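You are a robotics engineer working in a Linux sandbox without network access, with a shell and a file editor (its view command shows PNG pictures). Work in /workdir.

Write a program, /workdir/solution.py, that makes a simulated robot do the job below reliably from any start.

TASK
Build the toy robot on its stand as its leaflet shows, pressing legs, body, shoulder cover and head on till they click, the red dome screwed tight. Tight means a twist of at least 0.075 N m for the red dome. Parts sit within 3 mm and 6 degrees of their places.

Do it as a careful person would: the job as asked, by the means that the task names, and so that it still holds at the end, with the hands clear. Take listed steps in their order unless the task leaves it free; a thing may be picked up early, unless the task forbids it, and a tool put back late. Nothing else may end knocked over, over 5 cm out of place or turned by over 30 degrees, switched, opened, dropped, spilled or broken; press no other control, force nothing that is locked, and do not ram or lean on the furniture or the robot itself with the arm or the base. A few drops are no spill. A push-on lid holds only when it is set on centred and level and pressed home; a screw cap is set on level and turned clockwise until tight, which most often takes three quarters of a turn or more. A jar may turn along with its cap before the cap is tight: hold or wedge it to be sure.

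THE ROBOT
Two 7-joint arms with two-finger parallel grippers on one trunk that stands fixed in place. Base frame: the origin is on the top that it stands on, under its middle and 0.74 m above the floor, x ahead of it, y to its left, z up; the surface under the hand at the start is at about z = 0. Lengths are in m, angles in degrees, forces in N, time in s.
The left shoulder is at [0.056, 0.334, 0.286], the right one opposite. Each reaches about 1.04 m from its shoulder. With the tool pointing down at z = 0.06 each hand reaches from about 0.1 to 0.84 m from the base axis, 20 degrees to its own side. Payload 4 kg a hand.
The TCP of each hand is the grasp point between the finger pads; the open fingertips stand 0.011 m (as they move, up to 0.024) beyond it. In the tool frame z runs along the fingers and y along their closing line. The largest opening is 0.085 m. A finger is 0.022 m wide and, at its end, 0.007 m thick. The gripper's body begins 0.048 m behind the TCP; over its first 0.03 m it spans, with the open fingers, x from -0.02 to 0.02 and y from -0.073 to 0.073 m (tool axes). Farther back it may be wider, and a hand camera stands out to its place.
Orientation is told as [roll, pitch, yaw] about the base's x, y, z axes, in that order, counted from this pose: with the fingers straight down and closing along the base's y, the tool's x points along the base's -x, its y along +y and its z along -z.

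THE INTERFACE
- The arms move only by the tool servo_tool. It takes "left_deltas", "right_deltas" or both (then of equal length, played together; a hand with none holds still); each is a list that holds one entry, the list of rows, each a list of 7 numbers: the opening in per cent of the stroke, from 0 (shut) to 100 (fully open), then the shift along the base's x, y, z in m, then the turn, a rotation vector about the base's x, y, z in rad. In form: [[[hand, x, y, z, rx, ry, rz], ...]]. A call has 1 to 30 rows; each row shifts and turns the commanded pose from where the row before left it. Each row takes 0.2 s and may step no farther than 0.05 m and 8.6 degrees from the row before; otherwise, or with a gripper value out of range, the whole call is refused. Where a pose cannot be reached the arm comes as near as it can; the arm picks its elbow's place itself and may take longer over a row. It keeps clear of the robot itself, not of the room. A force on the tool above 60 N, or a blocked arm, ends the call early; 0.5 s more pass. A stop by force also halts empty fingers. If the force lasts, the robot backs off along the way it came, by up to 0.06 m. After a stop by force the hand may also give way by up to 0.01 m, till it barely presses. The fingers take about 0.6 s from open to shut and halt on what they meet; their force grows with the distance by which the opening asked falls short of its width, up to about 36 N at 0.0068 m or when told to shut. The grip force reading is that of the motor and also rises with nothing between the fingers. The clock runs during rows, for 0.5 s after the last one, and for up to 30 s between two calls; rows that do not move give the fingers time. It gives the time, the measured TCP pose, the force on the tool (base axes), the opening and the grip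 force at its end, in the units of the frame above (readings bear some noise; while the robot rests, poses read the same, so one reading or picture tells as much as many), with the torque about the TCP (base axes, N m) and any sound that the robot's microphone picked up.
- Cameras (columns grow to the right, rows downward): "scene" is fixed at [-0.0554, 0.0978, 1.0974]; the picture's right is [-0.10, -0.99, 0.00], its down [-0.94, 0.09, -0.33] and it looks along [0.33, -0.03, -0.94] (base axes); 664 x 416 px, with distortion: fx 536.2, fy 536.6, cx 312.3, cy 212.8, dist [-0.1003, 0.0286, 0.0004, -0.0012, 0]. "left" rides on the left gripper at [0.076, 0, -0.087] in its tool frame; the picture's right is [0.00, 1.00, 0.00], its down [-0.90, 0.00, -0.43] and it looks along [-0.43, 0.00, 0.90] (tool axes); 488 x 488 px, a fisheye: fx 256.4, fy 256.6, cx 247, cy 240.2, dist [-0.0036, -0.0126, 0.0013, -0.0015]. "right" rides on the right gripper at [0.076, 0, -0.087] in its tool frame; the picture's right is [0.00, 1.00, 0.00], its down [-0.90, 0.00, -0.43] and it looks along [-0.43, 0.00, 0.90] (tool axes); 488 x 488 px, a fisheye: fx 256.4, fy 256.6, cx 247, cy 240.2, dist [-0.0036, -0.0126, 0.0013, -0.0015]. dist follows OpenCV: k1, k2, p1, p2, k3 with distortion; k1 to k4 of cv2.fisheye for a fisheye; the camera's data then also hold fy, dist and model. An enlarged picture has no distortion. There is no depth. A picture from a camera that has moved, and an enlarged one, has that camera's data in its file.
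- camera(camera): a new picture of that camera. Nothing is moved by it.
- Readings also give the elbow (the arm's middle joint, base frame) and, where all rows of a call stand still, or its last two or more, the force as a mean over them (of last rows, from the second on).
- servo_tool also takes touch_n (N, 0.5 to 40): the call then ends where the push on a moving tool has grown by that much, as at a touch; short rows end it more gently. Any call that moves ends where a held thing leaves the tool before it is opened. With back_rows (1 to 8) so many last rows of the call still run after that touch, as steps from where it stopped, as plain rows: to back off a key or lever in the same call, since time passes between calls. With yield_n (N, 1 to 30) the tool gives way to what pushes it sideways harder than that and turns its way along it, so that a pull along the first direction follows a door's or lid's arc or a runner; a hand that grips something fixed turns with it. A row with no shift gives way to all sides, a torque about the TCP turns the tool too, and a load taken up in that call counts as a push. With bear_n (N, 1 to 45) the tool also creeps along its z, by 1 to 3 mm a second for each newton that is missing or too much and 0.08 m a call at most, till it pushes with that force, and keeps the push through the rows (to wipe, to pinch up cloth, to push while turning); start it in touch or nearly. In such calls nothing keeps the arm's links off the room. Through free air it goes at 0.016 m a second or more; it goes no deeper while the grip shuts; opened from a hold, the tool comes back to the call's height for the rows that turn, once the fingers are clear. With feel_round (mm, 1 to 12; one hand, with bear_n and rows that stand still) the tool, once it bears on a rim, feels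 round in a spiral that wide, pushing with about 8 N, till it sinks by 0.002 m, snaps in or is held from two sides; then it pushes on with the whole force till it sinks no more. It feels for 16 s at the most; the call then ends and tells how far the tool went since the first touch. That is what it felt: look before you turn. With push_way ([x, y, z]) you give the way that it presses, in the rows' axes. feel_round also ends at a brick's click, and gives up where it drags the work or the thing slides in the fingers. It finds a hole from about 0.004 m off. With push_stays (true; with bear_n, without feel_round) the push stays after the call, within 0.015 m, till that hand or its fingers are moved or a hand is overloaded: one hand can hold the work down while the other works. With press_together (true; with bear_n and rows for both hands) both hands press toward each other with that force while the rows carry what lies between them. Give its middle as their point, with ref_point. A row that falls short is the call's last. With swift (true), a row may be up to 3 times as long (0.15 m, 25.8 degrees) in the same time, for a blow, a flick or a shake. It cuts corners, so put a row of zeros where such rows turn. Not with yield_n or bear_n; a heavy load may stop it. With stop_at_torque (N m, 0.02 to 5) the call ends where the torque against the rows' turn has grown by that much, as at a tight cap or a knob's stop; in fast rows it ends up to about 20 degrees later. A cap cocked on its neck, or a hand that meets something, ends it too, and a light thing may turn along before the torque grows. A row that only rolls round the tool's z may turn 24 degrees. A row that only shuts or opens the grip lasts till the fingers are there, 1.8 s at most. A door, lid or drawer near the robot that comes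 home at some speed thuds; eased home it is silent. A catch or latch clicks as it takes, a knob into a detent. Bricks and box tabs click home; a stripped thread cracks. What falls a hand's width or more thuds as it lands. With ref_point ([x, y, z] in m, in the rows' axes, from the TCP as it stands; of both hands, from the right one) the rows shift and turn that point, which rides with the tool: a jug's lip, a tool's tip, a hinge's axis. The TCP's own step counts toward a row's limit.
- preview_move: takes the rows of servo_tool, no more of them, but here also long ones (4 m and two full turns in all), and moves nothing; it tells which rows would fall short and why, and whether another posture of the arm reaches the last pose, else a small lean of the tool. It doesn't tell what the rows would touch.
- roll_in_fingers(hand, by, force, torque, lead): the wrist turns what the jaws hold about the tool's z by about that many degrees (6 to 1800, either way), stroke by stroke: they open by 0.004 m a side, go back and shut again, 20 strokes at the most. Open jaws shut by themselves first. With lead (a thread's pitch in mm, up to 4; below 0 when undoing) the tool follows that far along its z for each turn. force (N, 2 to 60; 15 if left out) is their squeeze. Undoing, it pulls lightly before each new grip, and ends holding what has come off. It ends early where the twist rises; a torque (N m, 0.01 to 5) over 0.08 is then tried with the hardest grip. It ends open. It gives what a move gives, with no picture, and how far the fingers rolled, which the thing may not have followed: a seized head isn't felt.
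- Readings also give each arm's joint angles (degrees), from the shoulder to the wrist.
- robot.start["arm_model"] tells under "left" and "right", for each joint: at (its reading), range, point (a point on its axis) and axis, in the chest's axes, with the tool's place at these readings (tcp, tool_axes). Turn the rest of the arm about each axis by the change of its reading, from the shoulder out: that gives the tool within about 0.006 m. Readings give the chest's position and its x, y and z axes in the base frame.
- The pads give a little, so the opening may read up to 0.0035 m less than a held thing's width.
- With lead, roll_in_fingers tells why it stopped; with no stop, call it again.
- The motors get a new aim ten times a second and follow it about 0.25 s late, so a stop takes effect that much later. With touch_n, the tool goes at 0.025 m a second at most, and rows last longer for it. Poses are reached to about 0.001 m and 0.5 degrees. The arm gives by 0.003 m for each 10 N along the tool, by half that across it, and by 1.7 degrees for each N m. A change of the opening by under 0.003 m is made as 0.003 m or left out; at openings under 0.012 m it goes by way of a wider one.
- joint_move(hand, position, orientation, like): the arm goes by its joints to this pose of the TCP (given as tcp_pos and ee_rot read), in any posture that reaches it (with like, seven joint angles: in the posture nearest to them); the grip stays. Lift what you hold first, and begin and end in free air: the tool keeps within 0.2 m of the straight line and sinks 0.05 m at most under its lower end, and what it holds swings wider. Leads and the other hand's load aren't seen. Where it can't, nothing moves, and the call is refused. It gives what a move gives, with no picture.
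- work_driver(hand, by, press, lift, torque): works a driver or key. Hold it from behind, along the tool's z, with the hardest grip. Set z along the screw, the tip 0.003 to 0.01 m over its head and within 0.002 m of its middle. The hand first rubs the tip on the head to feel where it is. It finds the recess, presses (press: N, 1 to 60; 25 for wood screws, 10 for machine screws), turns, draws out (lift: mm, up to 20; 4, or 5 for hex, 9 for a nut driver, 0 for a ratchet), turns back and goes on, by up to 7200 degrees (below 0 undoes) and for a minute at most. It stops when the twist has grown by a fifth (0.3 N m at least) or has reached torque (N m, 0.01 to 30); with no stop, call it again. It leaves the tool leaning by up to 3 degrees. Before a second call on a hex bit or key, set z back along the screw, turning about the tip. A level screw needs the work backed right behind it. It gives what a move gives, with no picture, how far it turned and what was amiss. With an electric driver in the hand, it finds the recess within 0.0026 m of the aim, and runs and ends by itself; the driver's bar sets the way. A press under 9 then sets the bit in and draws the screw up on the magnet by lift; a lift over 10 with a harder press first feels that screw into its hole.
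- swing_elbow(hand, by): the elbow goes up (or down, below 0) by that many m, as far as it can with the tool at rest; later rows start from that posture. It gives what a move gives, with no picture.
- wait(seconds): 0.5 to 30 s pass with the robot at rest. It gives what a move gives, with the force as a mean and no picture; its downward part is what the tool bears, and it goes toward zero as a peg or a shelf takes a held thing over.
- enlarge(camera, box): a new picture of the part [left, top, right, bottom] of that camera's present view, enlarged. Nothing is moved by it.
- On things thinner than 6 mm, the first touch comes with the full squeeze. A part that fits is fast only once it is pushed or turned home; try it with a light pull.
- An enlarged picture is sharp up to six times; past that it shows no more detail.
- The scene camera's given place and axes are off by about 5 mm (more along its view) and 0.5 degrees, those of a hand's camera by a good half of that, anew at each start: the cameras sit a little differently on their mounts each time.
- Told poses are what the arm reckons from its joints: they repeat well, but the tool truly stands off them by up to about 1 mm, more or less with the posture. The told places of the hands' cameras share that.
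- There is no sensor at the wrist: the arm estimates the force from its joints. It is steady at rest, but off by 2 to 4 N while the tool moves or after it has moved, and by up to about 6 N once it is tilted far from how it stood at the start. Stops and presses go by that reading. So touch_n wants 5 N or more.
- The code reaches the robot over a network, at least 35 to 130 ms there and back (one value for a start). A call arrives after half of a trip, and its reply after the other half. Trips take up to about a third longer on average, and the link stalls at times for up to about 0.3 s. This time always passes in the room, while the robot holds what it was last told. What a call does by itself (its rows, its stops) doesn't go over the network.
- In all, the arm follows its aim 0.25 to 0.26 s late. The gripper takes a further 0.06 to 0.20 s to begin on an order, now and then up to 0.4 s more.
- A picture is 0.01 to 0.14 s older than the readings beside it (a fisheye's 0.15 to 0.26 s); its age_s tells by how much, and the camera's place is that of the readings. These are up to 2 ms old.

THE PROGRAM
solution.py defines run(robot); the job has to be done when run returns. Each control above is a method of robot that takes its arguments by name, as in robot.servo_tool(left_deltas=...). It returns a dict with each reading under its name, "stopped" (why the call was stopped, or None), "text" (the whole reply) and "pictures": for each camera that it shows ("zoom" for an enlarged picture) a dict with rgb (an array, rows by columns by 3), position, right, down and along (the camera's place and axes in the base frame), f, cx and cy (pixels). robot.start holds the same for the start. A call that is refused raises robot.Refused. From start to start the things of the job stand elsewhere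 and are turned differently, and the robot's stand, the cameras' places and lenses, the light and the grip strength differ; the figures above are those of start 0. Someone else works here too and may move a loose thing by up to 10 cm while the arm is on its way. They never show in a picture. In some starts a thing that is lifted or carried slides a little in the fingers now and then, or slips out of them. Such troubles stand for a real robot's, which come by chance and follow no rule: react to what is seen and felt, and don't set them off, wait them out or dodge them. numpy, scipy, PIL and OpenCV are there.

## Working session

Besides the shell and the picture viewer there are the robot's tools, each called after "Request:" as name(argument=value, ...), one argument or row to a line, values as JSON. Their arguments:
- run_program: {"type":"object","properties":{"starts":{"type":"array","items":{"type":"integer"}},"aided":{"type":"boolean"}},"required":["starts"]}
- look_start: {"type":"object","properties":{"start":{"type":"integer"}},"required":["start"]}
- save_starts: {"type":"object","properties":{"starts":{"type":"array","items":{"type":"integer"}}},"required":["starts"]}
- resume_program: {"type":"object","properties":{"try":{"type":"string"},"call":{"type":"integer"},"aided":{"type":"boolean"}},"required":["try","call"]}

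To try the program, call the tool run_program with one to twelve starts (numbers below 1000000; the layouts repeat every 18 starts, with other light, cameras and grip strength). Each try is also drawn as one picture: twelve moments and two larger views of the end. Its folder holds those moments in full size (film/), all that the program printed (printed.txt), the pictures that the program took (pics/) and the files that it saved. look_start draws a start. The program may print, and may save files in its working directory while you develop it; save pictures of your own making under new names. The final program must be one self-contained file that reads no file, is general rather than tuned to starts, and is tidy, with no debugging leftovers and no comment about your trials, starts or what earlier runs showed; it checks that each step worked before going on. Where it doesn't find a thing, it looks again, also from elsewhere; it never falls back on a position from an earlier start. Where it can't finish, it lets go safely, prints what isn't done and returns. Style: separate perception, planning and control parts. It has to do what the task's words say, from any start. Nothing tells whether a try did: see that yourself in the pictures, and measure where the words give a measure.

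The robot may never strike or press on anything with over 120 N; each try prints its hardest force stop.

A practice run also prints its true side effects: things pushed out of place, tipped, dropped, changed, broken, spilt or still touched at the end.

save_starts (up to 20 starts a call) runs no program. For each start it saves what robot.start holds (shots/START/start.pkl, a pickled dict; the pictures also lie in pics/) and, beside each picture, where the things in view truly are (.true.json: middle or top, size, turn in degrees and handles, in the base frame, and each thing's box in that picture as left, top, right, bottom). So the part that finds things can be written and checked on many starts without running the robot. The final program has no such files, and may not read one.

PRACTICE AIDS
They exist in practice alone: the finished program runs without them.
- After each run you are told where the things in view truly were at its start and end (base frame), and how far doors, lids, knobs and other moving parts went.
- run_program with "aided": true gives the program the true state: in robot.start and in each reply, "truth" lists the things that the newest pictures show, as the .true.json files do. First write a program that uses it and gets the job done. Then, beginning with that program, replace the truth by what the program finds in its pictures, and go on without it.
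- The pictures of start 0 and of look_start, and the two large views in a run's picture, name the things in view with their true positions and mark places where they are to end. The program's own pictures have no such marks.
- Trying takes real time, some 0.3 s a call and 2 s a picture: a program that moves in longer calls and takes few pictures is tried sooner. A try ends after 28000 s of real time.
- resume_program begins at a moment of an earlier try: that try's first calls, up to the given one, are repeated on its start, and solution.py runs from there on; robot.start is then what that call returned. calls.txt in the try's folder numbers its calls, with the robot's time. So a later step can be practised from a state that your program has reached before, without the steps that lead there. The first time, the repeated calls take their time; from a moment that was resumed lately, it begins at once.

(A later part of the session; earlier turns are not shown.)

```bash
cd /workdir/dev; cat a_geometry.py b_shapes.py b_models.py
```

```text
"""Builds the toy robot of the leaflet on its stand.

The file has five parts: geometry, the models of the toy's parts, perception, planning and control.
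"""
import itertools

import cv2
import numpy as np
from scipy import ndimage
from scipy.spatial.transform import Rotation

# ======================================================================================================================
# Geometry
# ======================================================================================================================

MM = 0.001
EX, EY, EZ = np.eye(3)
TOOL_DOWN = np.diag([-1.0, 1.0, -1.0])


def unit(v):
    v = np.asarray(v, float)
    return v / np.maximum(np.linalg.norm(v, axis=-1, keepdims=True), 1e-12)


def rot(vector):
    """Rotation matrices of rotation vectors."""
    vector = np.asarray(vector, float)
    return Rotation.from_rotvec(vector.reshape(-1, 3)).as_matrix().reshape(vector.shape[:-1] + (3, 3))


def rotvec(matrix):
    return Rotation.from_matrix(matrix.reshape(-1, 3, 3)).as_rotvec().reshape(matrix.shape[:-2] + (3,))


def turn(axis, degrees):
    return rot(np.asarray(axis, float) * np.radians(degrees)[..., None])


def pose(R=None, p=(0.0, 0.0, 0.0)):
    """Homogeneous transforms of rotations and places."""
    R, p = np.eye(3) if R is None else np.asarray(R), np.asarray(p, float)
    T = np.zeros(np.broadcast_shapes(R.shape[:-2], p.shape[:-1]) + (4, 4))
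    T[..., :3, :3], T[..., :3, 3], T[..., 3, 3] = R, p, 1.0
    return T


def inverse(T):
    R = np.swapaxes(T[..., :3, :3], -1, -2)
    return pose(R, -(R @ T[..., :3, 3:])[..., 0])


def carry(T, points):
    """The points (n, 3) under the transforms (..., 4, 4)."""
    return np.asarray(points) @ np.swapaxes(T[..., :3, :3], -1, -2) + T[..., None, :3, 3]


def shifted(T, shift):
    return pose(T[..., :3, :3], T[..., :3, 3] + shift)


def angle(R):
    """The size of rotations in degrees."""
    return np.degrees(np.arccos(np.clip((np.trace(R[..., :3, :3], axis1=-2, axis2=-1) - 1) / 2, -1, 1)))


def slant(direction):
    """The angle of unit vectors from straight up in degrees."""
    return np.degrees(np.arccos(np.clip(direction[..., 2], -1, 1)))


def heading(direction):
    return np.degrees(np.arctan2(direction[..., 1], direction[..., 0]))


def align(a, b):
    """The smallest rotation that takes the direction a to b."""
    a, b = unit(a), unit(b)
    axis = np.cross(a, b)
    if np.linalg.norm(axis) < 1e-9:
        axis = np.cross(a, EX if abs(a[0]) < 0.9 else EY)
    return rot(unit(axis) * np.arccos(np.clip(a @ b, -1, 1)))


class Boxes:
    """Oriented boxes: their poses (..., n, 4, 4) and half sizes (n, 3)."""

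    def __init__(self, frames, halves):
        self.frames, self.halves = np.asarray(frames, float), np.asarray(halves, float)

    @staticmethod
    def spanning(*spans):
        """Upright boxes, each given as x0, x1, y0, y1, z0, z1."""
        spans = np.array(spans, float).reshape(-1, 3, 2)
        return Boxes(pose(p=spans.mean(2)), np.abs(spans[..., 1] - spans[..., 0]) / 2)

    @staticmethod
    def join(groups):
        groups = list(groups) + [Boxes.spanning()]
        return Boxes(np.concatenate([g.frames for g in groups]), np.concatenate([g.halves for g in groups]))

    def at(self, T):
        return Boxes(T[..., None, :, :] @ self.frames, self.halves)

    def grown(self, margin):
        return Boxes(self.frames, self.halves + margin)

    def corners(self):
        signs = np.array(list(itertools.product((-1, 1), repeat=3)))
        points = carry(self.frames, signs * self.halves[:, None])
        return points.reshape(points.shape[:-3] + (-1, 3))

    def lowest(self):
        return (self.frames[..., 2, 3] - (np.abs(self.frames[..., 2, :3]) * self.halves).sum(-1)).min(-1)

    def distances(self, points):
        """Signed distances (..., n) of the points (..., 3) from each box."""
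        R, p = self.frames[:, :3, :3], self.frames[:, :3, 3]
        local = (points @ R.transpose(1, 0, 2).reshape(3, -1)).reshape(points.shape[:-1] + (-1, 3))
        beyond = np.abs(local - np.einsum('ni,nij->nj', p, R)) - self.halves
        return np.linalg.norm(np.maximum(beyond, 0), axis=-1) + np.minimum(beyond.max(-1), 0)

    def gap(self, fixed, limit=0.02):
        """The least distance from the fixed boxes for each placing of these, counted up to the limit."""
        shape, count = self.frames.shape[:-3], len(self.halves)
        frames = self.frames.reshape(-1, 4, 4)
        least = np.full(len(frames) // count, float(limit))
        if len(fixed.halves) and len(frames):
            halves = np.tile(self.halves, (len(least), 1))
            centres, reach = frames[:, :3, 3], np.linalg.norm(halves, axis=1) + limit
            middle = centres.mean(0)
            near = fixed.distances(middle) < (np.linalg.norm(centres - middle, axis=1) + reach).max()
            fixed = Boxes(fixed.frames[near], fixed.halves[near])
            if near.any():
                i, j = np.nonzero(fixed.distances(centres) < reach[:, None])
                np.minimum.at(least, i // count, box_gaps(frames[i], halves[i], fixed.frames[j], fixed.halves[j]))
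        return least.reshape(shape)


def box_gaps(A, a, B, b):
    """The gaps between pairs of boxes along their best separating axes; below zero they overlap."""
    At = A[:, :3, :3].transpose(0, 2, 1)
    R, t = At @ B[:, :3, :3], (At @ (B[:, :3, 3:] - A[:, :3, 3:]))[..., 0]
    S = np.abs(R)
    gaps = np.maximum((np.abs(t) - a - (S * b[:, None]).sum(2)).max(1),
                      (np.abs((R * t[..., None]).sum(1)) - b - (S * a[..., None]).sum(1)).max(1))
    for i, j in itertools.product(range(3), repeat=2):
        k, l, m, n = (i + 1) % 3, (i + 2) % 3, (j + 1) % 3, (j + 2) % 3
        length = np.sqrt(np.maximum(1 - R[:, i, j] ** 2, 1e-12))
        gap = (np.abs(t[:, l] * R[:, k, j] - t[:, k] * R[:, l, j]) - a[:, k] * S[:, l, j] - a[:, l] * S[:, k, j]
               - b[:, m] * S[:, i, n] - b[:, n] * S[:, i, m])
        gaps = np.where(length > 0.02, np.maximum(gaps, gap / length), gaps)
    return gaps


# ======================================================================================================================
# The toy's parts: x runs across the toy, its front faces -y, z is up; the drawings are in millimetres
# ======================================================================================================================

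RED, BLUE, YELLOW, GREEN, GREY, DARK, WOOD, ANY = range(8)
SLABS = unit([(1, 0, 0), (0, 1, 0), (0, 0, 1), (1, 1, 0), (1, -1, 0)])


class Piece:
    """A block or an upright cylinder with rounded edges, or the outline of a hole or print on a face."""

    def __init__(self, x, y, z, colour, bevel=0.0, circular=False, face=None):
        spans = np.array([v if np.ndim(v) else (-v / 2, v / 2) for v in (x, y, z)], float) * MM
        self.centre, self.half = spans.mean(1), np.abs(spans[:, 1] - spans[:, 0]) / 2
        self.colour, self.bevel, self.circular = colour, bevel * MM, circular
        self.face = None if face is None else np.array(face, float)

    def edges(self, step):
        """Rows of: place, tangent, the two normals, the rounding's radius and whether a crease shows."""
        c, h, rows = self.centre, self.half, []
        normal = 2 if self.face is None else int(np.argmax(np.abs(self.face)))
        eye, r = np.eye(3), self.bevel
        if self.circular:
            u, v = (normal + 1) % 3, (normal + 2) % 3
            for a in np.linspace(0, 2 * np.pi, max(int(2 * np.pi * h[u] / step), 12), endpoint=False):
                out, along = np.cos(a) * eye[u] + np.sin(a) * eye[v], np.cos(a) * eye[v] - np.sin(a) * eye[u]
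                if self.face is not None:
                    rows.append((c + out * h[u], along, self.face, -out, 0.0, True))
                    continue
                for s, bevel in ((1, r), (-1, min(r, 0.5 * MM))):
                    rows.append((c + out * (h[0] - bevel) + s * EZ * (h[2] - bevel), along, s * EZ, out, bevel,
                                 bevel < 2 * MM))
        for axis in range(3):
            u, v = (axis + 1) % 3, (axis + 2) % 3
            length = h[axis] - max(r, 0.3 * MM)
            count = max(int(round(2 * length / step)), 1)
            places = c + ((np.arange(count) + 0.5) * 2 / count - 1)[:, None] * length * eye[axis]
            for su, sv in itertools.product((-1, 1), repeat=2):
                a, b = su * eye[u], sv * eye[v]
                if self.face is not None:
                    if not self.circular and axis != normal and (a + b) @ self.face > 0:
                        out = a + b - self.face
                        rows += [(p + out * h, eye[axis], self.face, -out, 0.0, True) for p in places]
                elif not self.circular:
                    rows += [(p + a * (h[u] - r) + b * (h[v] - r), eye[axis], a, b, r, True) for p in places]
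                elif axis == 2 and length > 0:
                    rows += [(p, EZ, a, b, h[0], False) for p in places]
        return rows

    def patches(self, step):
        """Rows of points on the surface with their normals."""
        rows, eye = [], np.eye(3)
        for axis, s in itertools.product(range(3), (-1, 1)):
            if self.face is not None and self.face[axis] != s:
                continue
            u, v = (axis + 1) % 3, (axis + 2) % 3
            counts = [max(int(round(2 * self.half[k] / step)), 1) for k in (u, v)]
            for a, b in itertools.product(*[((np.arange(n) + 0.5) * 2 / n - 1) * 0.85 for n in counts]):
                p, n = s * eye[axis] + a * eye[u] + b * eye[v], s * eye[axis]
                if self.circular and self.face is None and axis < 2:
                    n = unit(p * (1, 1, 0))
                    p = n + p * EZ
                elif self.circular and np.hypot(a, b) > 0.8:
                    continue
                rows.append((self.centre + p * self.half, n))
        return rows

    def extents(self):
        diagonal = self.half[0] if self.circular else self.half[:2].sum() / np.sqrt(2) - 0.41 * self.bevel
        return np.r_[self.half, diagonal, diagonal]


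def block(x, y, z, colour, bevel=0.5):
    return Piece(x, y, z, colour, bevel)


def post(diameter, z, colour, bevel=0.3, x=0.0, y=0.0):
    return Piece((x - diameter / 2, x + diameter / 2), (y - diameter / 2, y + diameter / 2), z, colour, bevel, True)


def mark(face, x, y, z, colour=ANY, circular=False):
    return Piece(x, y, z, colour, 0.0, circular, face)


def around(middle, size):
    return middle - size / 2, middle + size / 2


class Shape:
    """What a thing looks like and what room it takes."""

    def __init__(self, *pieces, step=2.0):
        self.pieces = pieces
        solids = [p for p in pieces if p.face is None]
        self.boxes = Boxes(pose(p=[p.centre for p in solids]), [p.half for p in solids])
        corners = self.boxes.corners()
        self.low, self.high = corners.min(0), corners.max(0)
        self.middle, self.size = (self.low + self.high) / 2, np.linalg.norm(self.high - self.low)
        self.slab_middles = np.array([SLABS @ p.centre for p in solids])
        self.slab_halves = np.array([p.extents() for p in solids])
        self.step = step * MM
        owners = [solids.index(p) if p.face is None else -1 for p in pieces]
        self.edges = self.sample_edges(owners)
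        self.patches = self.sample_patches(owners)

    def inside(self, points, owner):
        within = (np.abs((points @ SLABS.T)[:, None] - self.slab_middles) < self.slab_halves).all(2)
        return (within & (np.arange(within.shape[1]) != owner[:, None])).any(1)

    def sample_edges(self, owners):
        rows = [row + (owner, k, piece.colour) for k, (piece, owner) in enumerate(zip(self.pieces, owners))
                for row in piece.edges(self.step)]
        names = 'place', 'tangent', 'first', 'second', 'radius', 'crease', 'owner', 'piece', 'colour'
        e = {name: np.array(column) for name, column in zip(names, zip(*rows))}
        corner = e['place'] + e['radius'][:, None] * (e['first'] + e['second'])
        buried = [self.inside(corner + 0.15 * MM * e[a] - (e['radius'][:, None] + 0.15 * MM) * e[b], e['owner'])
                  for a, b in (('first', 'second'), ('second', 'first'))]
        keep = ~(buried[0] & buried[1]) | (e['owner'] < 0)
        return {name: column[keep] for name, column in e.items()}

    def sample_patches(self, owners):
        rows = [row + (owner, piece.colour) for piece, owner in zip(self.pieces, owners)
                for row in piece.patches(2.5 * self.step)]
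        p = {name: np.array(column) for name, column in zip(('place', 'normal', 'owner', 'colour'), zip(*rows))}
        keep = ~self.inside(p['place'] + 0.3 * MM * p['normal'], p['owner']) & (p['colour'] != ANY)
        for piece in self.pieces:
            if piece.face is not None:
                keep &= ~((np.abs(p['place'] - piece.centre) < piece.half + 0.5 * MM).all(1) & (p['owner'] >= 0))
        return {name: column[keep] for name, column in p.items()}

    def hides(self, points, owner, eye):
        """Which of its own surface points the shape hides from an eye, all in its own frame."""
        hit = crossed((points @ SLABS.T)[:, None] - self.slab_middles, ((eye - points) @ SLABS.T)[:, None],
                      self.slab_halves)
        return (hit & (np.arange(hit.shape[1]) != owner[:, None])).any(1)


def crossed(starts, ways, halves):
    """Whether the stretches from the starts along the ways pass through all slabs at once."""
    scale = 1 / np.where(np.abs(ways) < 1e-9, 1e-9, ways)
    middle, reach = -starts * scale, np.abs(halves * scale)
    return np.maximum((middle - reach).max(-1), 0) < np.minimum((middle + reach).min(-1), 1)


SHAPES = {
    'stand': Shape(block(150, 110, (0, 18), DARK, 0.8),
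                   *[mark(EZ, around(x, 34), around(0, 58), (18, 18)) for x in (-24, 24)],
                   mark(-EY, 80, (-55, -55), (2, 16), YELLOW), step=3.5),
    'foot': Shape(block(32, 56, (0, 9), RED, 0.8), block(32, (-8, 26), (9, 24), RED, 0.5),
                  block(30, (-26, -9), (6, 15), RED, 2.5), mark(EZ, 13, around(8, 13), (24, 24))),
    'leg': Shape(block(21, 21, (11, 51), GREY, 1.5), block(12, 12, (0, 11), GREY, 1.0), post(10, (51, 62), GREY, 0.8),
                 *[block(22, 22, around(z, 2), DARK, 0.3) for z in (26, 31, 36)]),
    'hip': Shape(block(78, 34, (0, 18), RED, 0.8), block(30, 16, (18, 28), RED, 0.8),
                 *[mark(-EZ, around(x, 11), 11, (0, 0), circular=True) for x in (-24, 24)]),
    'body': Shape(block(70, 50, (0, 62), BLUE, 0.3), block(12, (-18, -10), (62, 70), BLUE, 0.8),
                  *[block((s * 35, s * 53), 22, (30, 50), BLUE, 0.5) for s in (-1, 1)],
                  *[mark(EZ, around(s * 45, 9), 9, (50, 50)) for s in (-1, 1)],
                  *[mark(EZ, around(s * 18, 15), around(5, 15), (62, 62), circular=True) for s in (-1, 1)],
                  mark(-EZ, 31, 17, (0, 0)), step=2.5),
    'battery': Shape(post(14, (0, 36), GREEN), post(14, (36, 48.5), ANY), post(5.5, (48.5, 50), ANY), step=1.5),
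    'panel': Shape(block(44, (-3, 0), (0, 50), YELLOW, 0.8), block(28, (-18, -3), (29, 49), DARK, 1.0)),
    'cover': Shape(block(70, 50, (0, 20), BLUE, 0.3), block(14, 14, (20, 42), GREY, 0.8),
                   mark(-EY, 40, (-25, -25), (5, 15), YELLOW), step=2.5),
    'arm': Shape(block((-10, 24), 21, (72, 90), RED, 2.5), block(16, 16, (18, 72), GREY, 1.5),
                 block(around(17, 8), 8, (58, 72), RED, 0.8), block(12, 24, (13, 18), RED, 1.0),
                 *[block(12, (s * 6, s * 12), (0, 13), RED, 1.0) for s in (-1, 1)],
                 *[block(17, 17, around(z, 1.6), DARK, 0.3) for z in (42.5, 46.5)]),
    'collar': Shape(post(36, (0, 10), YELLOW, 0.2), *[mark(s * EZ, 21, 21, (z, z), circular=True)
                                                     for s, z in ((1, 10), (-1, 0))]),
    'head': Shape(block(56, 42, (0, 40), GREY, 0.8), post(5, (40, 49), ANY, 0.8),
                  *[mark(EZ, around(x, 6), 6, (40, 40), circular=True) for x in (-22, 22)],
                  *[mark(-EY, around(x, 12), (-21, -21), around(25, 12), YELLOW, True) for x in (-12, 12)],
                  mark(-EY, 28, (-21, -21), (8, 14)), step=2.5),
    'dome': Shape(post(23, (0, 12), RED), post(21, (12, 25), RED, 9.5), step=1.5),
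    'antenna': Shape(post(5, (0, 10), YELLOW), post(8, (10, 42), YELLOW), post(12, (42, 52), YELLOW, 3.5), step=1.5),
}
```

```bash
cd /workdir/dev; cat c_fit.py d_kinematics.py x_dev.py devfit.py show.py tri.py
```

```text
# ======================================================================================================================
# Perception: pictures, and the fitting of shapes to their edges
# ======================================================================================================================

class Mount:
    """Where a hand camera truly sits, in the frame of its told place."""

    def __init__(self):
        self.offset = np.eye(4)


class View:
    """An enlarged picture of a hand camera with the hand that hides a part of it."""

    def __init__(self, picture, mount, hand):
        self.rgb, self.mount, self.hand = np.ascontiguousarray(picture['rgb']), mount, hand
        axes = np.array([picture['right'], picture['down'], picture['along']]).T
        self.told = pose(Rotation.from_matrix(axes).as_matrix(), picture['position'])
        self.f, self.centre = picture['f'], np.array([picture['cx'], picture['cy']])
        self.size = np.array(self.rgb.shape[1::-1])
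        self.cache = {}

    @property
    def camera(self):
        return self.told @ self.mount.offset

    @property
    def eye(self):
        return self.camera[:3, 3]

    def project(self, points):
        """The pixels and depths of points."""
        camera = self.camera
        local = (points - camera[:3, 3]) @ camera[:3, :3]
        depth = np.maximum(local[..., 2], 1e-4)
        return self.centre + self.f * local[..., :2] / depth[..., None], depth

    def rays(self, pixels):
        local = np.concatenate([(pixels - self.centre) / self.f, np.ones(pixels.shape[:-1] + (1,))], -1)
        return local @ self.camera[:3, :3].T

    def contains(self, pixels, border=2):
        return ((pixels > border) & (pixels < self.size - 1 - border)).all(-1)

    def blocked(self, points, blockers):
        """Which points the hand or other boxes hide."""
        boxes = Boxes.join([self.hand, blockers])
        middle = points.mean(0)
        reach = np.linalg.norm(points - middle, axis=1).max()
        near = boxes.distances(np.linspace(middle, self.eye, 25)).min(0) < reach + 0.01
        R, p = boxes.frames[near, :3, :3], boxes.frames[near, :3, 3]
        axes = R.transpose(1, 0, 2).reshape(3, -1)
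        starts = (points @ axes).reshape(len(points), -1, 3) - np.einsum('ni,nij->nj', p, R)
        return crossed(starts, ((self.eye - points) @ axes).reshape(len(points), -1, 3), boxes.halves[near]).any(1)

    def tones(self, blur):
        """Lightness and two colour differences on a scale that favours neither light nor shade."""
        if blur not in self.cache:
            level = np.log(cv2.GaussianBlur(self.rgb.astype(np.float32), (0, 0), blur) + 30)
            self.cache[blur] = cv2.transform(level, np.float32([[0.35, 0.45, 0.2], [0.7, -0.7, 0], [0.3, 0.3, -0.6]]))
        return self.cache[blur]


def sample(image, pixels):
    """Bilinear samples of an image at pixels (n, m, 2)."""
    return cv2.remap(image, np.ascontiguousarray(pixels, np.float32), None, cv2.INTER_LINEAR,
                     borderMode=cv2.BORDER_REPLICATE)


class Outline:
    """The edge points of a shape that a view shows when the shape has the pose T."""

    def __init__(self, shape, T, view, blockers):
        e, eye = shape.edges, carry(inverse(T), [view.eye])[0]
        sight = unit(eye - e['place'])
        first, second = (e['first'] * sight).sum(1), (e['second'] * sight).sum(1)
        printed, rim = e['owner'] < 0, first * second < 0
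        keep = np.where(printed, first > 0.2, rim | (e['crease'] & (first > 0.08) & (second > 0.08)))
        out = np.where(rim[:, None], np.abs(second)[:, None] * e['first'] + np.abs(first)[:, None] * e['second'],
                       e['first'] + e['second'])
        out = np.where(printed[:, None], e['first'], unit(out))
        local = e['place'] + e['radius'][:, None] * out
        index = np.nonzero(keep)[0]
        index = index[~shape.hides(local[index] + 0.4 * MM * out[index], e['owner'][index], eye)]
        points = carry(T, local[index])
        pixels, depth = view.project(points)
        ahead = view.project(points + 1e-4 * e['tangent'][index] @ T[:3, :3].T)[0] - pixels
        length = np.linalg.norm(ahead, axis=1) * depth / view.f / 1e-4
        shown = view.contains(pixels) & (length > 0.25)
        self.expected = float(np.minimum(length, 1).sum())
        if shown.any():
            shown[shown] = ~view.blocked(points[shown], blockers)
        self.view, self.index = view, index[shown]
        self.local, self.points = local[self.index], points[shown]
        self.pixels, self.depth = pixels[shown], depth[shown]
        self.normals = unit(ahead[shown]) @ np.array([[0, 1], [-1, 0]])
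        self.rim = (rim & ~printed)[self.index]
        self.vague = np.where(self.rim, 0.0, 0.6 * e['radius'][self.index])
        self.weight = np.minimum(length[shown], 1)

    def __len__(self):
        return len(self.index)

    def steps(self, reach):
        """The strength of steps in tone across each edge point, out to so many pixels, and where they lie."""
        blur = 0.8 if reach < 9 else 1.6
        offsets = np.arange(-int(reach / blur) - 2, int(reach / blur) + 3) * blur
        across = self.pixels[:, None] + offsets[:, None] * self.normals[:, None]
        along = 1.8 * blur * self.normals[:, None, ::-1] * (1, -1)
        before, level, after = (sample(self.view.tones(blur), across + k * along) for k in (-1, 0, 1))
        level = (before + level + after) / 3
        strength = np.linalg.norm(level[:, 2:] - level[:, :-2], axis=2)
        return np.maximum(strength - 0.5 * np.linalg.norm(after - before, axis=2)[:, 1:-1], 0), offsets[1:-1]

    def match(self, spread):
        """For each edge point the distance to the likeliest edge within about the spread (m), and its quality."""
        scale = self.view.f / np.median(self.depth)
        sigma = np.maximum(np.hypot(spread, self.vague) * scale, 0.9)[:, None]
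        strength, offsets = self.steps(min(2.5 * sigma.max(), 45))
        left, middle, right = strength[:, :-2], strength[:, 1:-1], strength[:, 2:]
        peak = (middle > left) & (middle >= right)
        places = offsets[1:-1] + (offsets[1] - offsets[0]) * np.where(
            peak, 0.5 * (right - left) / np.maximum(2 * middle - left - right, 1e-9), 0)
        quality = np.maximum(middle - 0.012, 0)
        quality = peak * quality / (quality + 0.04) * np.exp(-0.5 * (places / sigma) ** 2)
        rows, best = np.arange(len(self)), quality.argmax(1)
        return places[rows, best] * self.depth / self.view.f, quality[rows, best]

    def pulls(self):
        """How far each edge point moves across its edge (m at its depth) for a shift of it in the base frame."""
        lean = (self.normals * (self.pixels - self.view.centre)).sum(1) / self.view.f
        return np.c_[self.normals, -lean] @ self.view.camera[:3, :3].T

    def equations(self, spread, centre):
        """Weighted rows for a shift and a turn about the centre, with what they should add up to."""
        miss, quality = self.match(spread)
        noise = np.sqrt((0.35 * spread) ** 2 + (0.5 * self.depth / self.view.f) ** 2 + self.vague ** 2 + 1e-4 ** 2)
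        weight = np.sqrt(0.3 * quality * self.weight) / noise
        pulls = self.pulls()
        return np.c_[pulls, np.cross(self.points - centre, pulls)] * weight[:, None], miss * weight, weight


def nudged(T, step, centre):
    R = rot(step[3:])
    return pose(R, centre + step[:3] - R @ centre) @ T


def belief(shift, degrees, axes=None):
    """The information of a pose known to so many metres and degrees along the axes."""
    axes = np.eye(3) if axes is None else axes
    information = np.zeros((6, 6))
    information[:3, :3] = axes / np.square(np.ones(3) * shift) @ axes.T
    information[3:, 3:] = axes / np.square(np.radians(np.ones(3) * degrees)) @ axes.T
    return information


def fit(shape, T, views, blockers, spread=0.003, prior=None):
    """Draws the pose T onto the edges in the views; gives the pose and the information that they hold on it."""
    start, prior = T, belief(0.01, 15.0) if prior is None else prior
    information = np.zeros((6, 6))
    for spread in np.geomspace(spread, 0.00035, 6 + int(spread / 0.0008)):
        centre = carry(T, [shape.middle])[0]
        away = np.r_[carry(start, [shape.middle])[0] - centre, rotvec(start[:3, :3] @ T[:3, :3].T)]
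        information, pull = np.zeros((6, 6)), prior @ away
        for outline in (Outline(shape, T, view, blockers) for view in views):
            if len(outline) > 3:
                rows, misses, _ = outline.equations(spread, centre)
                information += rows.T @ rows
                pull += rows.T @ misses
        T = nudged(T, np.linalg.solve(information + prior, pull), centre)
    return T, information


# ======================================================================================================================
# Planning: the robot's own shape, its postures and its ways
# ======================================================================================================================

STROKE = 0.085
PAD_HALF_WIDTH, PAD_LENGTH = 0.011, 0.0375
CAMERA_PLACE = np.array([0.076, 0.0, -0.087])
CAMERA_AXES = unit([[0, 1, 0], [-0.903, 0, -0.43], [-0.43, 0, 0.903]]).T
TABLE = Boxes.spanning((-0.5, 1.0, -1.5, 1.5, -0.2, 0.0))
WALL_AND_SHELF = Boxes.spanning((0.68, 1.0, -1.5, 1.5, 0.0, 1.2), (0.53, 1.0, -1.5, 1.5, 0.57, 0.80))
MAST = Boxes.join([Boxes.spanning((-0.08, 0.09, -0.065, 0.065, 0.0, 0.14), (-0.22, -0.04, -0.09, 0.09, 0.72, 0.98)),
                   Boxes([pose(turn(EY, -15.0), (-0.08, 0.0, 0.42))], [(0.035, 0.03, 0.36)])])


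def tip_reach(width):
    """How far the fingertips stand beyond the TCP at this opening."""
    return np.sqrt(0.0575 ** 2 - (width / 2 - 0.0057) ** 2) - 0.0331


def finger_boxes(width):
    """Pads, finger backs and links at this opening, in the tool frame."""
    def link(a, b, half_x, side):
        a, b = np.array([0, side * a[0], a[1]]), np.array([0, side * b[0], b[1]])
        return Boxes([pose(align(EZ, b - a), (a + b) / 2)], [(half_x, 0.0065, np.linalg.norm(b - a) / 2 + 0.006)])

    y, tip = width / 2, tip_reach(width)
    swing = np.radians(np.interp(width, (0.0, 0.025, STROKE), (38.0, 23.0, -12.0)))
    driver = (0.0306 + 0.0325 * np.cos(swing), -0.0845 + 0.0325 * np.sin(swing))
    groups = [Boxes.spanning(*[(-0.011, 0.011, s * y, s * (y + 0.007), tip - PAD_LENGTH, tip) for s in (-1, 1)])]
    for s in (-1, 1):
        groups += [Boxes.spanning((-0.011, 0.011, s * (y + 0.006), s * (y + 0.013), tip - 0.040, tip - 0.0055),
                                  (-0.015, 0.015, s * (y + 0.002), s * (y + 0.030), tip - 0.054, tip - 0.038)),
                   link((0.0132, -0.0775), (y + 0.0075, tip - 0.0445), 0.0195, s),
                   link(driver, (y + 0.0255, tip - 0.051), 0.014, s)]
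    return Boxes.join(groups)


PALM = Boxes.join([
    Boxes.spanning((-0.016, 0.016, -0.026, 0.026, -0.065, -0.048), (-0.02, 0.02, -0.043, 0.043, -0.10, -0.062),
                   (-0.038, 0.038, -0.021, 0.021, -0.25, -0.097), (-0.021, 0.021, -0.038, 0.038, -0.25, -0.097),
                   (-0.032, 0.032, -0.032, 0.032, -0.25, -0.097), (-0.055, -0.03, -0.018, 0.018, -0.123, -0.081),
                   (0.03, 0.081, -0.046, 0.046, -0.167, -0.137)),
    Boxes([pose(turn(EY, -25.4), (0.081, 0, -0.0995)), pose(turn(EY, -25.4), (0.052, 0, -0.114))],
          [(0.015, 0.016, 0.014), (0.022, 0.012, 0.006)])])


def hand_boxes(*widths):
    """The whole hand with its fingers at each of these openings."""
    return Boxes.join([finger_boxes(w) for w in widths] + [PALM])


class Chain:
    """The kinematics of one arm; joint angles are in radians."""

    SWIVELS = np.radians([0, -15, 15, -30, 30, -50, 50, -75, 75])
    LINKS = ((1, 3, 9, 0.052), (3, 5, 8, 0.047), (5, 6, 4, 0.043))

    def __init__(self, model, chest):
        T, points, axes = pose(p=chest), [], []
        for point, axis, reading in zip(np.array(model['point']), unit(model['axis']), model['at']):
            points.append(carry(T, [point])[0])
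            axes.append(T[:3, :3] @ axis)
            T = T @ pose(turn(axis, -reading), point - turn(axis, -reading) @ point)
        self.points, self.axes = np.array(points), np.array(axes)
        self.tool = T @ pose(Rotation.from_matrix(np.array(model['tool_axes']).T).as_matrix(), model['tcp'])
        self.low, self.high = np.radians(model['range']).T
        self.low[3] = np.radians(20.0)
        self.signs = np.sign(self.axes[:, 1] + self.axes[:, 2])
        self.shoulder = np.r_[self.points[0, :2], self.points[1, 2]]
        x, y, z = self.shoulder
        self.column = Boxes.spanning((x - 0.05, x + 0.05, y - 0.05, y + 0.05, 0.0, z + 0.045))
        self.radii = np.concatenate([np.full(count, radius) for _, _, count, radius in self.LINKS])

    def forward(self, q):
        """The joints' points and axes and the tool's pose for postures (n, 7)."""
        R, p = np.tile(np.eye(3), (len(q), 1, 1)), np.zeros((len(q), 3))
        points, axes = np.empty((len(q), 7, 3)), np.empty((len(q), 7, 3))
        for k, (point, axis) in enumerate(zip(self.points, self.axes)):
            points[:, k], axes[:, k] = R @ point + p, R @ axis
            K = np.cross(np.eye(3), axis)
            R = R @ (np.eye(3) + np.sin(q[:, k, None, None]) * K + (1 - np.cos(q[:, k, None, None])) * (K @ K))
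            p = points[:, k] - R @ point
        return points, axes, pose(R, p) @ self.tool

    def solve(self, goals, q, steps=4):
        """Moves the postures as little as it can onto the tool poses; also tells which got there."""
        q = q.copy()
        for step in range(steps + 1):
            points, axes, T = self.forward(q)
            E = goals[..., :3, :3] @ T[:, :3, :3].transpose(0, 2, 1)
            spin = np.stack([E[:, 2, 1] - E[:, 1, 2], E[:, 0, 2] - E[:, 2, 0], E[:, 1, 0] - E[:, 0, 1]], 1) / 2
            error = np.c_[goals[..., :3, 3] - T[:, :3, 3], 0.3 * spin]
            if step < steps:
                J = np.concatenate([np.cross(axes, T[:, None, :3, 3] - points), 0.3 * axes], 2)
                q += (J @ np.linalg.solve(J.transpose(0, 2, 1) @ J + 1e-5 * np.eye(6), error[..., None]))[..., 0]
        return q, (np.linalg.norm(error, axis=1) < 0.001) & (angle(E) < 5)

    def slack(self, q):
        """How far the postures are from the nearest joint limit, in degrees."""
        return np.degrees(np.minimum(q - self.low, self.high - q).min(-1))

    def postures(self, goals, slack=5.0):
        """Elbow-up postures for tool poses (n, 4, 4): the index of the pose, the posture and its awkwardness."""
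        def euler(M):
            bend = np.arccos(np.clip(M[..., 2, 2], -1, 1))
            first, last = np.arctan2(M[..., 1, 2], M[..., 0, 2]), np.arctan2(M[..., 2, 1], -M[..., 2, 0])
            return np.stack([first, bend, last], -1), np.stack([first + np.pi, -bend, last + np.pi], -1)

        upper, lower = self.points[3, 2] - self.points[1, 2], self.points[5, 2] - self.points[3, 2]
< truncated lines 285-333 >
...], axis=-1).min((1, 2)) - 0.115
        gaps = np.minimum(gaps, fold)
        if hand is not None:
            gaps = np.minimum(gaps, hand.at(tools).gap(Boxes.join([obstacles, self.column.grown(0.01)]), 0.04))
        return gaps


class Router:
    """Finds ways in joint space on which the arm, the hand and its load keep clear."""

    def __init__(self, chain, obstacles, hand, ends):
        self.chain, self.obstacles, self.hand = chain, obstacles, hand
        self.ends, self.end_gaps = np.array(ends), chain.room(np.array(ends), obstacles, hand)
        self.random = np.random.default_rng(0)

    def clear(self, q):
        """Two and a half centimetres are kept, less only close to an end of the way that has less."""
        away = np.linalg.norm(q[:, None] - self.ends, axis=-1)
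        wanted = np.minimum((np.minimum(self.end_gaps, 0.015) - 0.003 + 0.04 * away).min(1), 0.025)
        return self.chain.room(q, self.obstacles, self.hand) > wanted

    def passable(self, a, b):
        q = np.linspace(a, b, int(np.linalg.norm(b - a) / 0.04) + 3)
        return self.clear(q[::5]).all() and self.clear(q).all()

    def raised(self, q):
        """Postures near q with the tool higher up."""
        tool, found = self.chain.forward(q[None])[2][0], []
        for way in (EZ, unit(EZ - 0.5 * EX), unit(EZ - tool[:3, 2])):
            steps = [q]
            for height in np.arange(0.03, 0.25, 0.03):
                step = self.chain.follow(steps[-1], [shifted(tool, way * height)])
                if step is None:
                    break
                steps.append(step[-1])
            found += steps[2::3]
        return [v for v in found if self.passable(q, v)][:5]

    def route(self):
        """The postures to pass, from after the first end to the last; None if no way is found."""
        start, goal = self.ends
        if self.passable(start, goal):
            return [goal]
        firsts, lasts = [[]] + [[v] for v in self.raised(start)], [[]] + [[v] for v in self.raised(goal)]
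        ways = sorted(([start] + a + b + [goal] for a in firsts for b in lasts if a or b), key=self.length)
        for way in ways:
            if all(self.passable(a, b) for a, b in zip(way[:3], way[1:])):
                return way[1:]
        return self.search([[start] + a for a in firsts], [[goal] + b for b in lasts])

    @staticmethod
    def length(way):
        return np.abs(np.diff(way, axis=0)).max(1).sum() + 0.3 * len(way)

    def search(self, from_start, from_goal):
        """Grows a tree of ways from each end through random postures until the two meet."""
        low = np.maximum(self.ends.min(0) - 0.9, self.chain.low + 0.1)
        high = np.minimum(self.ends.max(0) + 0.9, self.chain.high - 0.1)
        samples = self.random.uniform(low, high, (500, 7))
        samples = samples[self.clear(samples) & (self.chain.forward(samples)[2][:, 0, 3] > -0.15)]
        samples = sorted(samples, key=lambda q: self.length([self.ends[0], q, self.ends[1]]))
        for q in samples[:90]:
            links = []
            for tree in (from_start, from_goal):
                nearest = sorted(tree, key=lambda way: np.linalg.norm(way[-1] - q))[:3]
                links.append(next((way + [q] for way in nearest if self.passable(way[-1], q)), None))
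                tree += links[-1:] if links[-1] else []
            if all(links):
                return self.shorten(links[0] + links[1][-2::-1])[1:]
        return None

    def shorten(self, way):
        k = 1
        while k < len(way) - 1:
            if self.passable(way[k - 1], way[k + 1]):
                del way[k]
            else:
                k += 1
        return way

    def pieces(self, a, b):
        """Splits a move by the joints so that the tool stays near the straight line of each piece."""
        places = self.chain.forward(np.linspace(a, b, 21))[2][:, :3, 3]
        stray = np.linalg.norm(places - np.linspace(places[0], places[-1], 21), axis=1).max()
        if stray < 0.12 and places[:, 2].min() > places[[0, -1], 2].min() - 0.03:
            return [b]
        return self.pieces(a, (a + b) / 2) + self.pieces((a + b) / 2, b)
# development-only driver used for data collection
import pickle,time
class Hand:
    def __init__(s,robot,side,shared):
        s.robot,s.side,s.sh=robot,side,shared; s.chain=Chain(robot.start['arm_model'][side],robot.start['chest position']); s.grip=100
    @property
    def q(s): return np.radians(s.sh['r'][s.side+'_joint angles'])
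    @property
    def T(s): return pose(Rotation.from_euler('xyz',s.sh['r'][s.side+'_ee_rot'],degrees=True).as_matrix()@TOOL_DOWN,s.sh['r'][s.side+'_tcp_pos'])
    def rows(s,rows,**k):
        for i in range(0,len(rows),30):
            r=s.sh['r']=s.robot.servo_tool(**{s.side+'_deltas':[[list(map(float,x)) for x in rows[i:i+30]]]},**k)
            if r['stopped']: print('STOP',r['stopped']); break
        return r
    def go(s,T,step=0.04,**k):
        d=T[:3,3]-s.T[:3,3]; w=rotvec(T[:3,:3]@s.T[:3,:3].T)
        n=int(max(np.linalg.norm(d)/step,np.linalg.norm(w)/0.14))+1
        return s.rows([[s.grip,*(d/n),*(w/n)]]*n,**k)
    def setgrip(s,g): s.grip=g; return s.rows([[g,0,0,0,0,0,0]])
    def obst(s,world): return Boxes.join([world,TABLE,WALL_AND_SHELF,MAST,s.other.chain.boxes(s.other.q)])
    def move(s,T,world,load=None):
        ob=s.obst(world); hb=hand_boxes(STROKE) if load is None else Boxes.join([hand_boxes(STROKE),load])
        _,q,aw=s.chain.postures(T[None])
        if not len(q): return False
        ok=s.chain.room(q,ob,hb)>0.004; q,aw=q[ok],aw[ok]
        for k in np.argsort(aw+np.abs(q-s.q).max(1))[:3]:
            ro=Router(s.chain,ob,hb,[s.q,q[k]]); t=time.process_time(); way=ro.route()
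            if way is None: print('no route'); continue
            last=s.q
            for v in way:
                for w in ro.pieces(last,v):
                    G=T if w is way[-1] else s.chain.forward(w[None])[2][0]
                    try: r=s.sh['r']=s.robot.joint_move(hand=s.side,position=G[:3,3].tolist(),orientation=Rotation.from_matrix(G[:3,:3]@TOOL_DOWN).as_euler('xyz',degrees=True).tolist(),like=np.degrees(w).tolist())
                    except s.robot.Refused as e: print('REFUSED',e,np.degrees(last).round(),np.degrees(w).round()); return False
                    dq=np.abs(np.degrees(s.q-w)).max()
                    if dq>2 or r['stopped']: print('dq',dq,r['stopped'],np.degrees(last).round(),np.degrees(w).round(),np.degrees(s.q).round())
                last=v
            return True
        return False
    def zoom(s,P,size):
        C=s.T@pose(CAMERA_AXES,CAMERA_PLACE); v=carry(inverse(C),[P])[0]
        th=np.arctan2(np.hypot(v[0],v[1]),v[2]); u=np.array([247,240.2])+256.4*th*v[:2]/max(np.hypot(v[0],v[1]),1e-9)
        h=max(256*size/2/np.linalg.norm(v),33)
        r=s.robot.enlarge(camera=s.side,box=[int(u[0]-h),int(u[1]-h),int(u[0]+h),int(u[1]+h)])
        return dict(r['pictures']['zoom'],side=s.side,tool=s.T,q=s.q,width=s.sh['r'][s.side+'_width'])
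    def pic(s):
        return dict(s.robot.camera(camera=s.side)['pictures'][s.side],side=s.side,tool=s.T,q=s.q,width=s.sh['r'][s.side+'_width'])
def aim(P,yaw,tilt,dist,up=10):
    R=turn(EZ,yaw)@turn(EY,-tilt)@TOOL_DOWN
    a=np.radians(up); d=R@CAMERA_AXES@np.array([0,-np.sin(a),np.cos(a)])
    return pose(R,np.array(P)-d*dist-R@CAMERA_PLACE)
def hands(robot):
    sh={'r':robot.start}; L,R=Hand(robot,'left',sh),Hand(robot,'right',sh); L.other,R.other=R,L; return L,R
def park(H,world):
    s=1 if H.side=='left' else -1
    for yaw in (0,90,-90):
        if H.move(pose(turn(EZ,s*100.+yaw)@TOOL_DOWN,(0.0,s*0.72,0.28)),world): return
    print('park failed')
import sys,pickle,time,json
sys.path.insert(0,'/workdir/dev')
for f in ('a_geometry','b_shapes','b_models','c_fit','d_kinematics'): exec(open(f'/workdir/dev/{f}.py').read())
from show import *
np.set_printoptions(precision=2,suppress=True,linewidth=170)
NONE=Boxes.spanning()
def mkview(d,mounts): return View(d,mounts[d['side']],Boxes.join([finger_boxes(d['width']),Boxes(PALM.frames[:2],PALM.halves[:2])]).grown(0.001).at(d['tool']))
def draw(view,items,blockers=NONE,scale=1):
    im=gam(view.rgb); im=cv2.resize(im,None,fx=scale,fy=scale,interpolation=cv2.INTER_CUBIC)
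    for shape,T in items:
        o=Outline(shape,T,view,blockers)
        if not len(o): continue
        m,q=o.match(0.0005)
        for u,qq in zip(o.pixels,q): cv2.circle(im,tuple(int(x) for x in ((u+.5)*scale-.5)*8),6,(0,255,0) if qq>0.3 else (255,0,255),-1,cv2.LINE_AA,3)
    return im
def score(shape,T,views,blockers=NONE,spread=0.0006):
    a=b=0
    for v in views:
        o=Outline(shape,T,v,blockers)
        if len(o)>3: a+=(o.match(spread)[1]*o.weight).sum(); b+=o.weight.sum()
    return a/max(b,1)
def bundle(items,mounts,spreads,dims=True,jitter=True,verbose=True,dimsig=0.002):
    """items: list of [kind,T,views,(blockers)]; changes SHAPES, mounts and T in place"""
    ms=list(mounts.values()); kinds=sorted(set(i[0] for i in items)); orig={k:[(p.centre.copy(),p.half.copy()) for p in SHAPES[k].pieces] for k in kinds}
    views=list({id(v):v for i in items for v in i[2]}.values()); vi={id(v):k for k,v in enumerate(views)}
    for v in views:
        if not hasattr(v,'jit'): v.jit=np.zeros(3)
    o_it=6*len(ms); o_v=o_it+6*len(items); o=o_v+3*len(views); o_k={}
    for k in kinds: o_k[k]=o; o+=6*len(SHAPES[k].pieces)
    for sp in spreads:
        H=np.zeros((o,o)); g=np.zeros(o); rms=[]
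        for n,it in enumerate(items):
            sh=SHAPES[it[0]]; T=it[1]; c=carry(T,[sh.middle])[0]
            H[o_it+6*n:o_it+6*n+6,o_it+6*n:o_it+6*n+6]+=belief(0.01,10.)
            for v in it[2]:
                ol=Outline(sh,T,v,it[3] if len(it)>3 else NONE)
                if len(ol)<4: continue
                rows,b,w=ol.equations(sp,c); pu=ol.pulls()*w[:,None]; Rc=v.camera[:3,:3]
                J=np.zeros((len(b),o)); m=ms.index(v.mount)
                J[:,6*m:6*m+6]=-np.c_[pu@Rc,np.cross(ol.points-v.eye,pu)@Rc]
                J[:,o_it+6*n:o_it+6*n+6]=rows; k=o_v+3*vi[id(v)]; J[:,k:k+3]=-pu
                pl=pu@T[:3,:3]; pc=sh.edges['piece'][ol.index]
                for j,p in enumerate(sh.pieces):
                    s=pc==j; k=o_k[it[0]]+6*j
                    rel=(ol.local[s]-p.centre)/np.maximum(p.half,1e-6)
                    if not p.circular: rel=np.sign(rel)*(np.abs(ol.local[s]-p.centre)>p.half-p.bevel-1e-5)*(np.abs(sh.edges['tangent'][ol.index][s])<.5)
                    J[s,k:k+3]=pl[s]; J[s,k+3:k+6]=pl[s]*rel*(p.half>1e-6)
                nz=np.nonzero(np.abs(J).sum(0))[0]; H[np.ix_(nz,nz)]+=J[:,nz].T@J[:,nz]; g[nz]+=J[:,nz].T@b; rms.append(((b*b).sum(),(w*w).sum()))
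        for m,mo in enumerate(ms):
            B=belief(0.004,0.5); H[6*m:6*m+6,6*m:6*m+6]+=B; g[6*m:6*m+6]-=B@np.r_[mo.offset[:3,3],rotvec(mo.offset[:3,:3])]
        for k,v in enumerate(views):
            w=1/(0.0003 if jitter else 1e-6)**2; i=np.arange(o_v+3*k,o_v+3*k+3); H[i,i]+=w; g[i]-=w*v.jit
        for kd in kinds:
            for j,p in enumerate(SHAPES[kd].pieces):
                k=o_k[kd]+6*j; i=np.arange(k,k+6); w=np.ones(6)/(dimsig if dims else 1e-7)**2
                if j==0: w[:3]=1e14
                if p.face is not None: w[:3]+=1e14*np.abs(p.face)
                H[i,i]+=w; g[i]-=w*np.r_[p.centre-orig[kd][j][0],p.half-orig[kd][j][1]]
                if p.circular:
                    ax=[0,1] if p.face is None else [a for a in range(3) if p.face[a]==0]; a,b=k+3+ax[0],k+3+ax[1]
                    H[a,a]+=1e13;H[b,b]+=1e13;H[a,b]-=1e13;H[b,a]-=1e13
        x=np.linalg.solve(H,g)
        for m,mo in enumerate(ms): mo.offset=mo.offset@pose(rot(x[6*m+3:6*m+6]),x[6*m:6*m+3])
        for n,it in enumerate(items): it[1]=nudged(it[1],x[o_it+6*n:o_it+6*n+6],carry(it[1],[SHAPES[it[0]].middle])[0])
        for k,v in enumerate(views): d=x[o_v+3*k:o_v+3*k+3]; v.jit+=d; v.told[:3,3]+=d
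        if dims:
            for kd in kinds:
                ps=SHAPES[kd].pieces
                for j,p in enumerate(ps):
                    k=o_k[kd]+6*j; p.centre=p.centre+x[k:k+3]; p.half=np.abs(p.half+x[k+3:k+6]*(p.half>1e-6))
                SHAPES[kd]=Shape(*ps,step=SHAPES[kd].step/MM)
    r=np.array(rms).sum(0)
    if verbose: print('rms mm',1000*np.sqrt(r[0]/r[1]),'jit',1000*np.std([v.jit for v in views],0),[np.r_[m.offset[:3,3]*1000,np.degrees(rotvec(m.offset[:3,:3]))] for m in ms])
    sig=np.sqrt(np.diag(np.linalg.inv(H))); return {k:sig[o_k[k]:o_k[k]+6*len(SHAPES[k].pieces)].reshape(-1,6) for k in kinds}
def report(sig):
    for k,s in sig.items():
        print(k)
        for p,ss in zip(SHAPES[k].pieces,s):
            print('   ','mark' if p.face is not None else 'post' if p.circular else 'blck',' | '.join(f'{(c-h)*1e3:6.1f} {(c+h)*1e3:6.1f} ({2e3*h:5.1f}){"?" if max(a,b)>0.0004 else " "}' for c,h,a,b in zip(p.centre,p.half,ss[:3],ss[3:])))
import pickle,cv2,numpy as np
def gam(im,g=0.7): return (255*(im/255.)**g).astype(np.uint8)
def grid(ims,cols,out='/workdir/pics/m.png',size=None):
    ims=[cv2.resize(i,(size,size*i.shape[0]//i.shape[1]),interpolation=cv2.INTER_AREA) if size else i for i in ims]
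    h=max(i.shape[0] for i in ims); w=max(i.shape[1] for i in ims)
    W=np.zeros((h*((len(ims)+cols-1)//cols),w*min(cols,len(ims)),3),np.uint8)
    for k,i in enumerate(ims): W[k//cols*h:k//cols*h+i.shape[0],k%cols*w:k%cols*w+i.shape[1]]=i
    cv2.imwrite(out,W[...,::-1])
def label(im,t):
    im=np.ascontiguousarray(im).copy(); cv2.putText(im,str(t),(3,14),0,0.5,(255,255,0)); return im
import numpy as np, json, cv2
def load(f):
    c=json.load(open(f+'.json')); c['R']=np.array([c['right'],c['down'],c['along']]).T; c['p']=np.array(c['position']); return c
def ray(c,uv):
    K=np.array([[c['f'],0,c['cx']],[0,c.get('fy',c['f']),c['cy']],[0,0,1.]]); u=np.array(uv,float).reshape(1,1,2)
    if c.get('model')=='fisheye': x=cv2.fisheye.undistortPoints(u,K,np.array(c['dist']))
    else: x=cv2.undistortPoints(u,K,np.array(c.get('dist',[0.]*5)))
    d=c['R']@np.r_[x.ravel(),1]; return d/np.linalg.norm(d)
def tri(*obs):
    A=np.zeros((3,3));b=np.zeros(3);L=[]
    for c,uv in obs:
        d=ray(c,uv);M=np.eye(3)-np.outer(d,d);A+=M;b+=M@c['p'];L.append((M,c['p']))
    x=np.linalg.solve(A,b); return x.round(4),[round(float(np.linalg.norm(M@(x-p))),4) for M,p in L]
def plane(c,uv,z=0,ax=2):
    d=ray(c,uv); return (c['p']+d*(z-c['p'][ax])/d[ax]).round(4)
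def proj(c,P):
    v=(P-c['p'])@c['R']; 
    if c.get('model')=='fisheye':
        r=np.hypot(v[...,0],v[...,1])+1e-12; th=np.arctan2(r,v[...,2]); k=c['dist']; t2=th*th
        s=th*(1+t2*(k[0]+t2*(k[1]+t2*(k[2]+t2*k[3]))))/r; x,y=v[...,0]*s,v[...,1]*s
    else:
        z=np.maximum(v[...,2],1e-6); x,y=v[...,0]/z,v[...,1]/z
        if 'dist' in c:
            k=c['dist']; r2=np.minimum(x*x+y*y,2); g=1+r2*(k[0]+r2*k[1]); x,y=x*g+2*k[2]*x*y+k[3]*(r2+2*x*x),y*g+k[2]*(r2+2*y*y)+2*k[3]*x*y
    return np.stack([c['cx']+c['f']*x,c['cy']+c.get('fy',c['f'])*y],-1)
```

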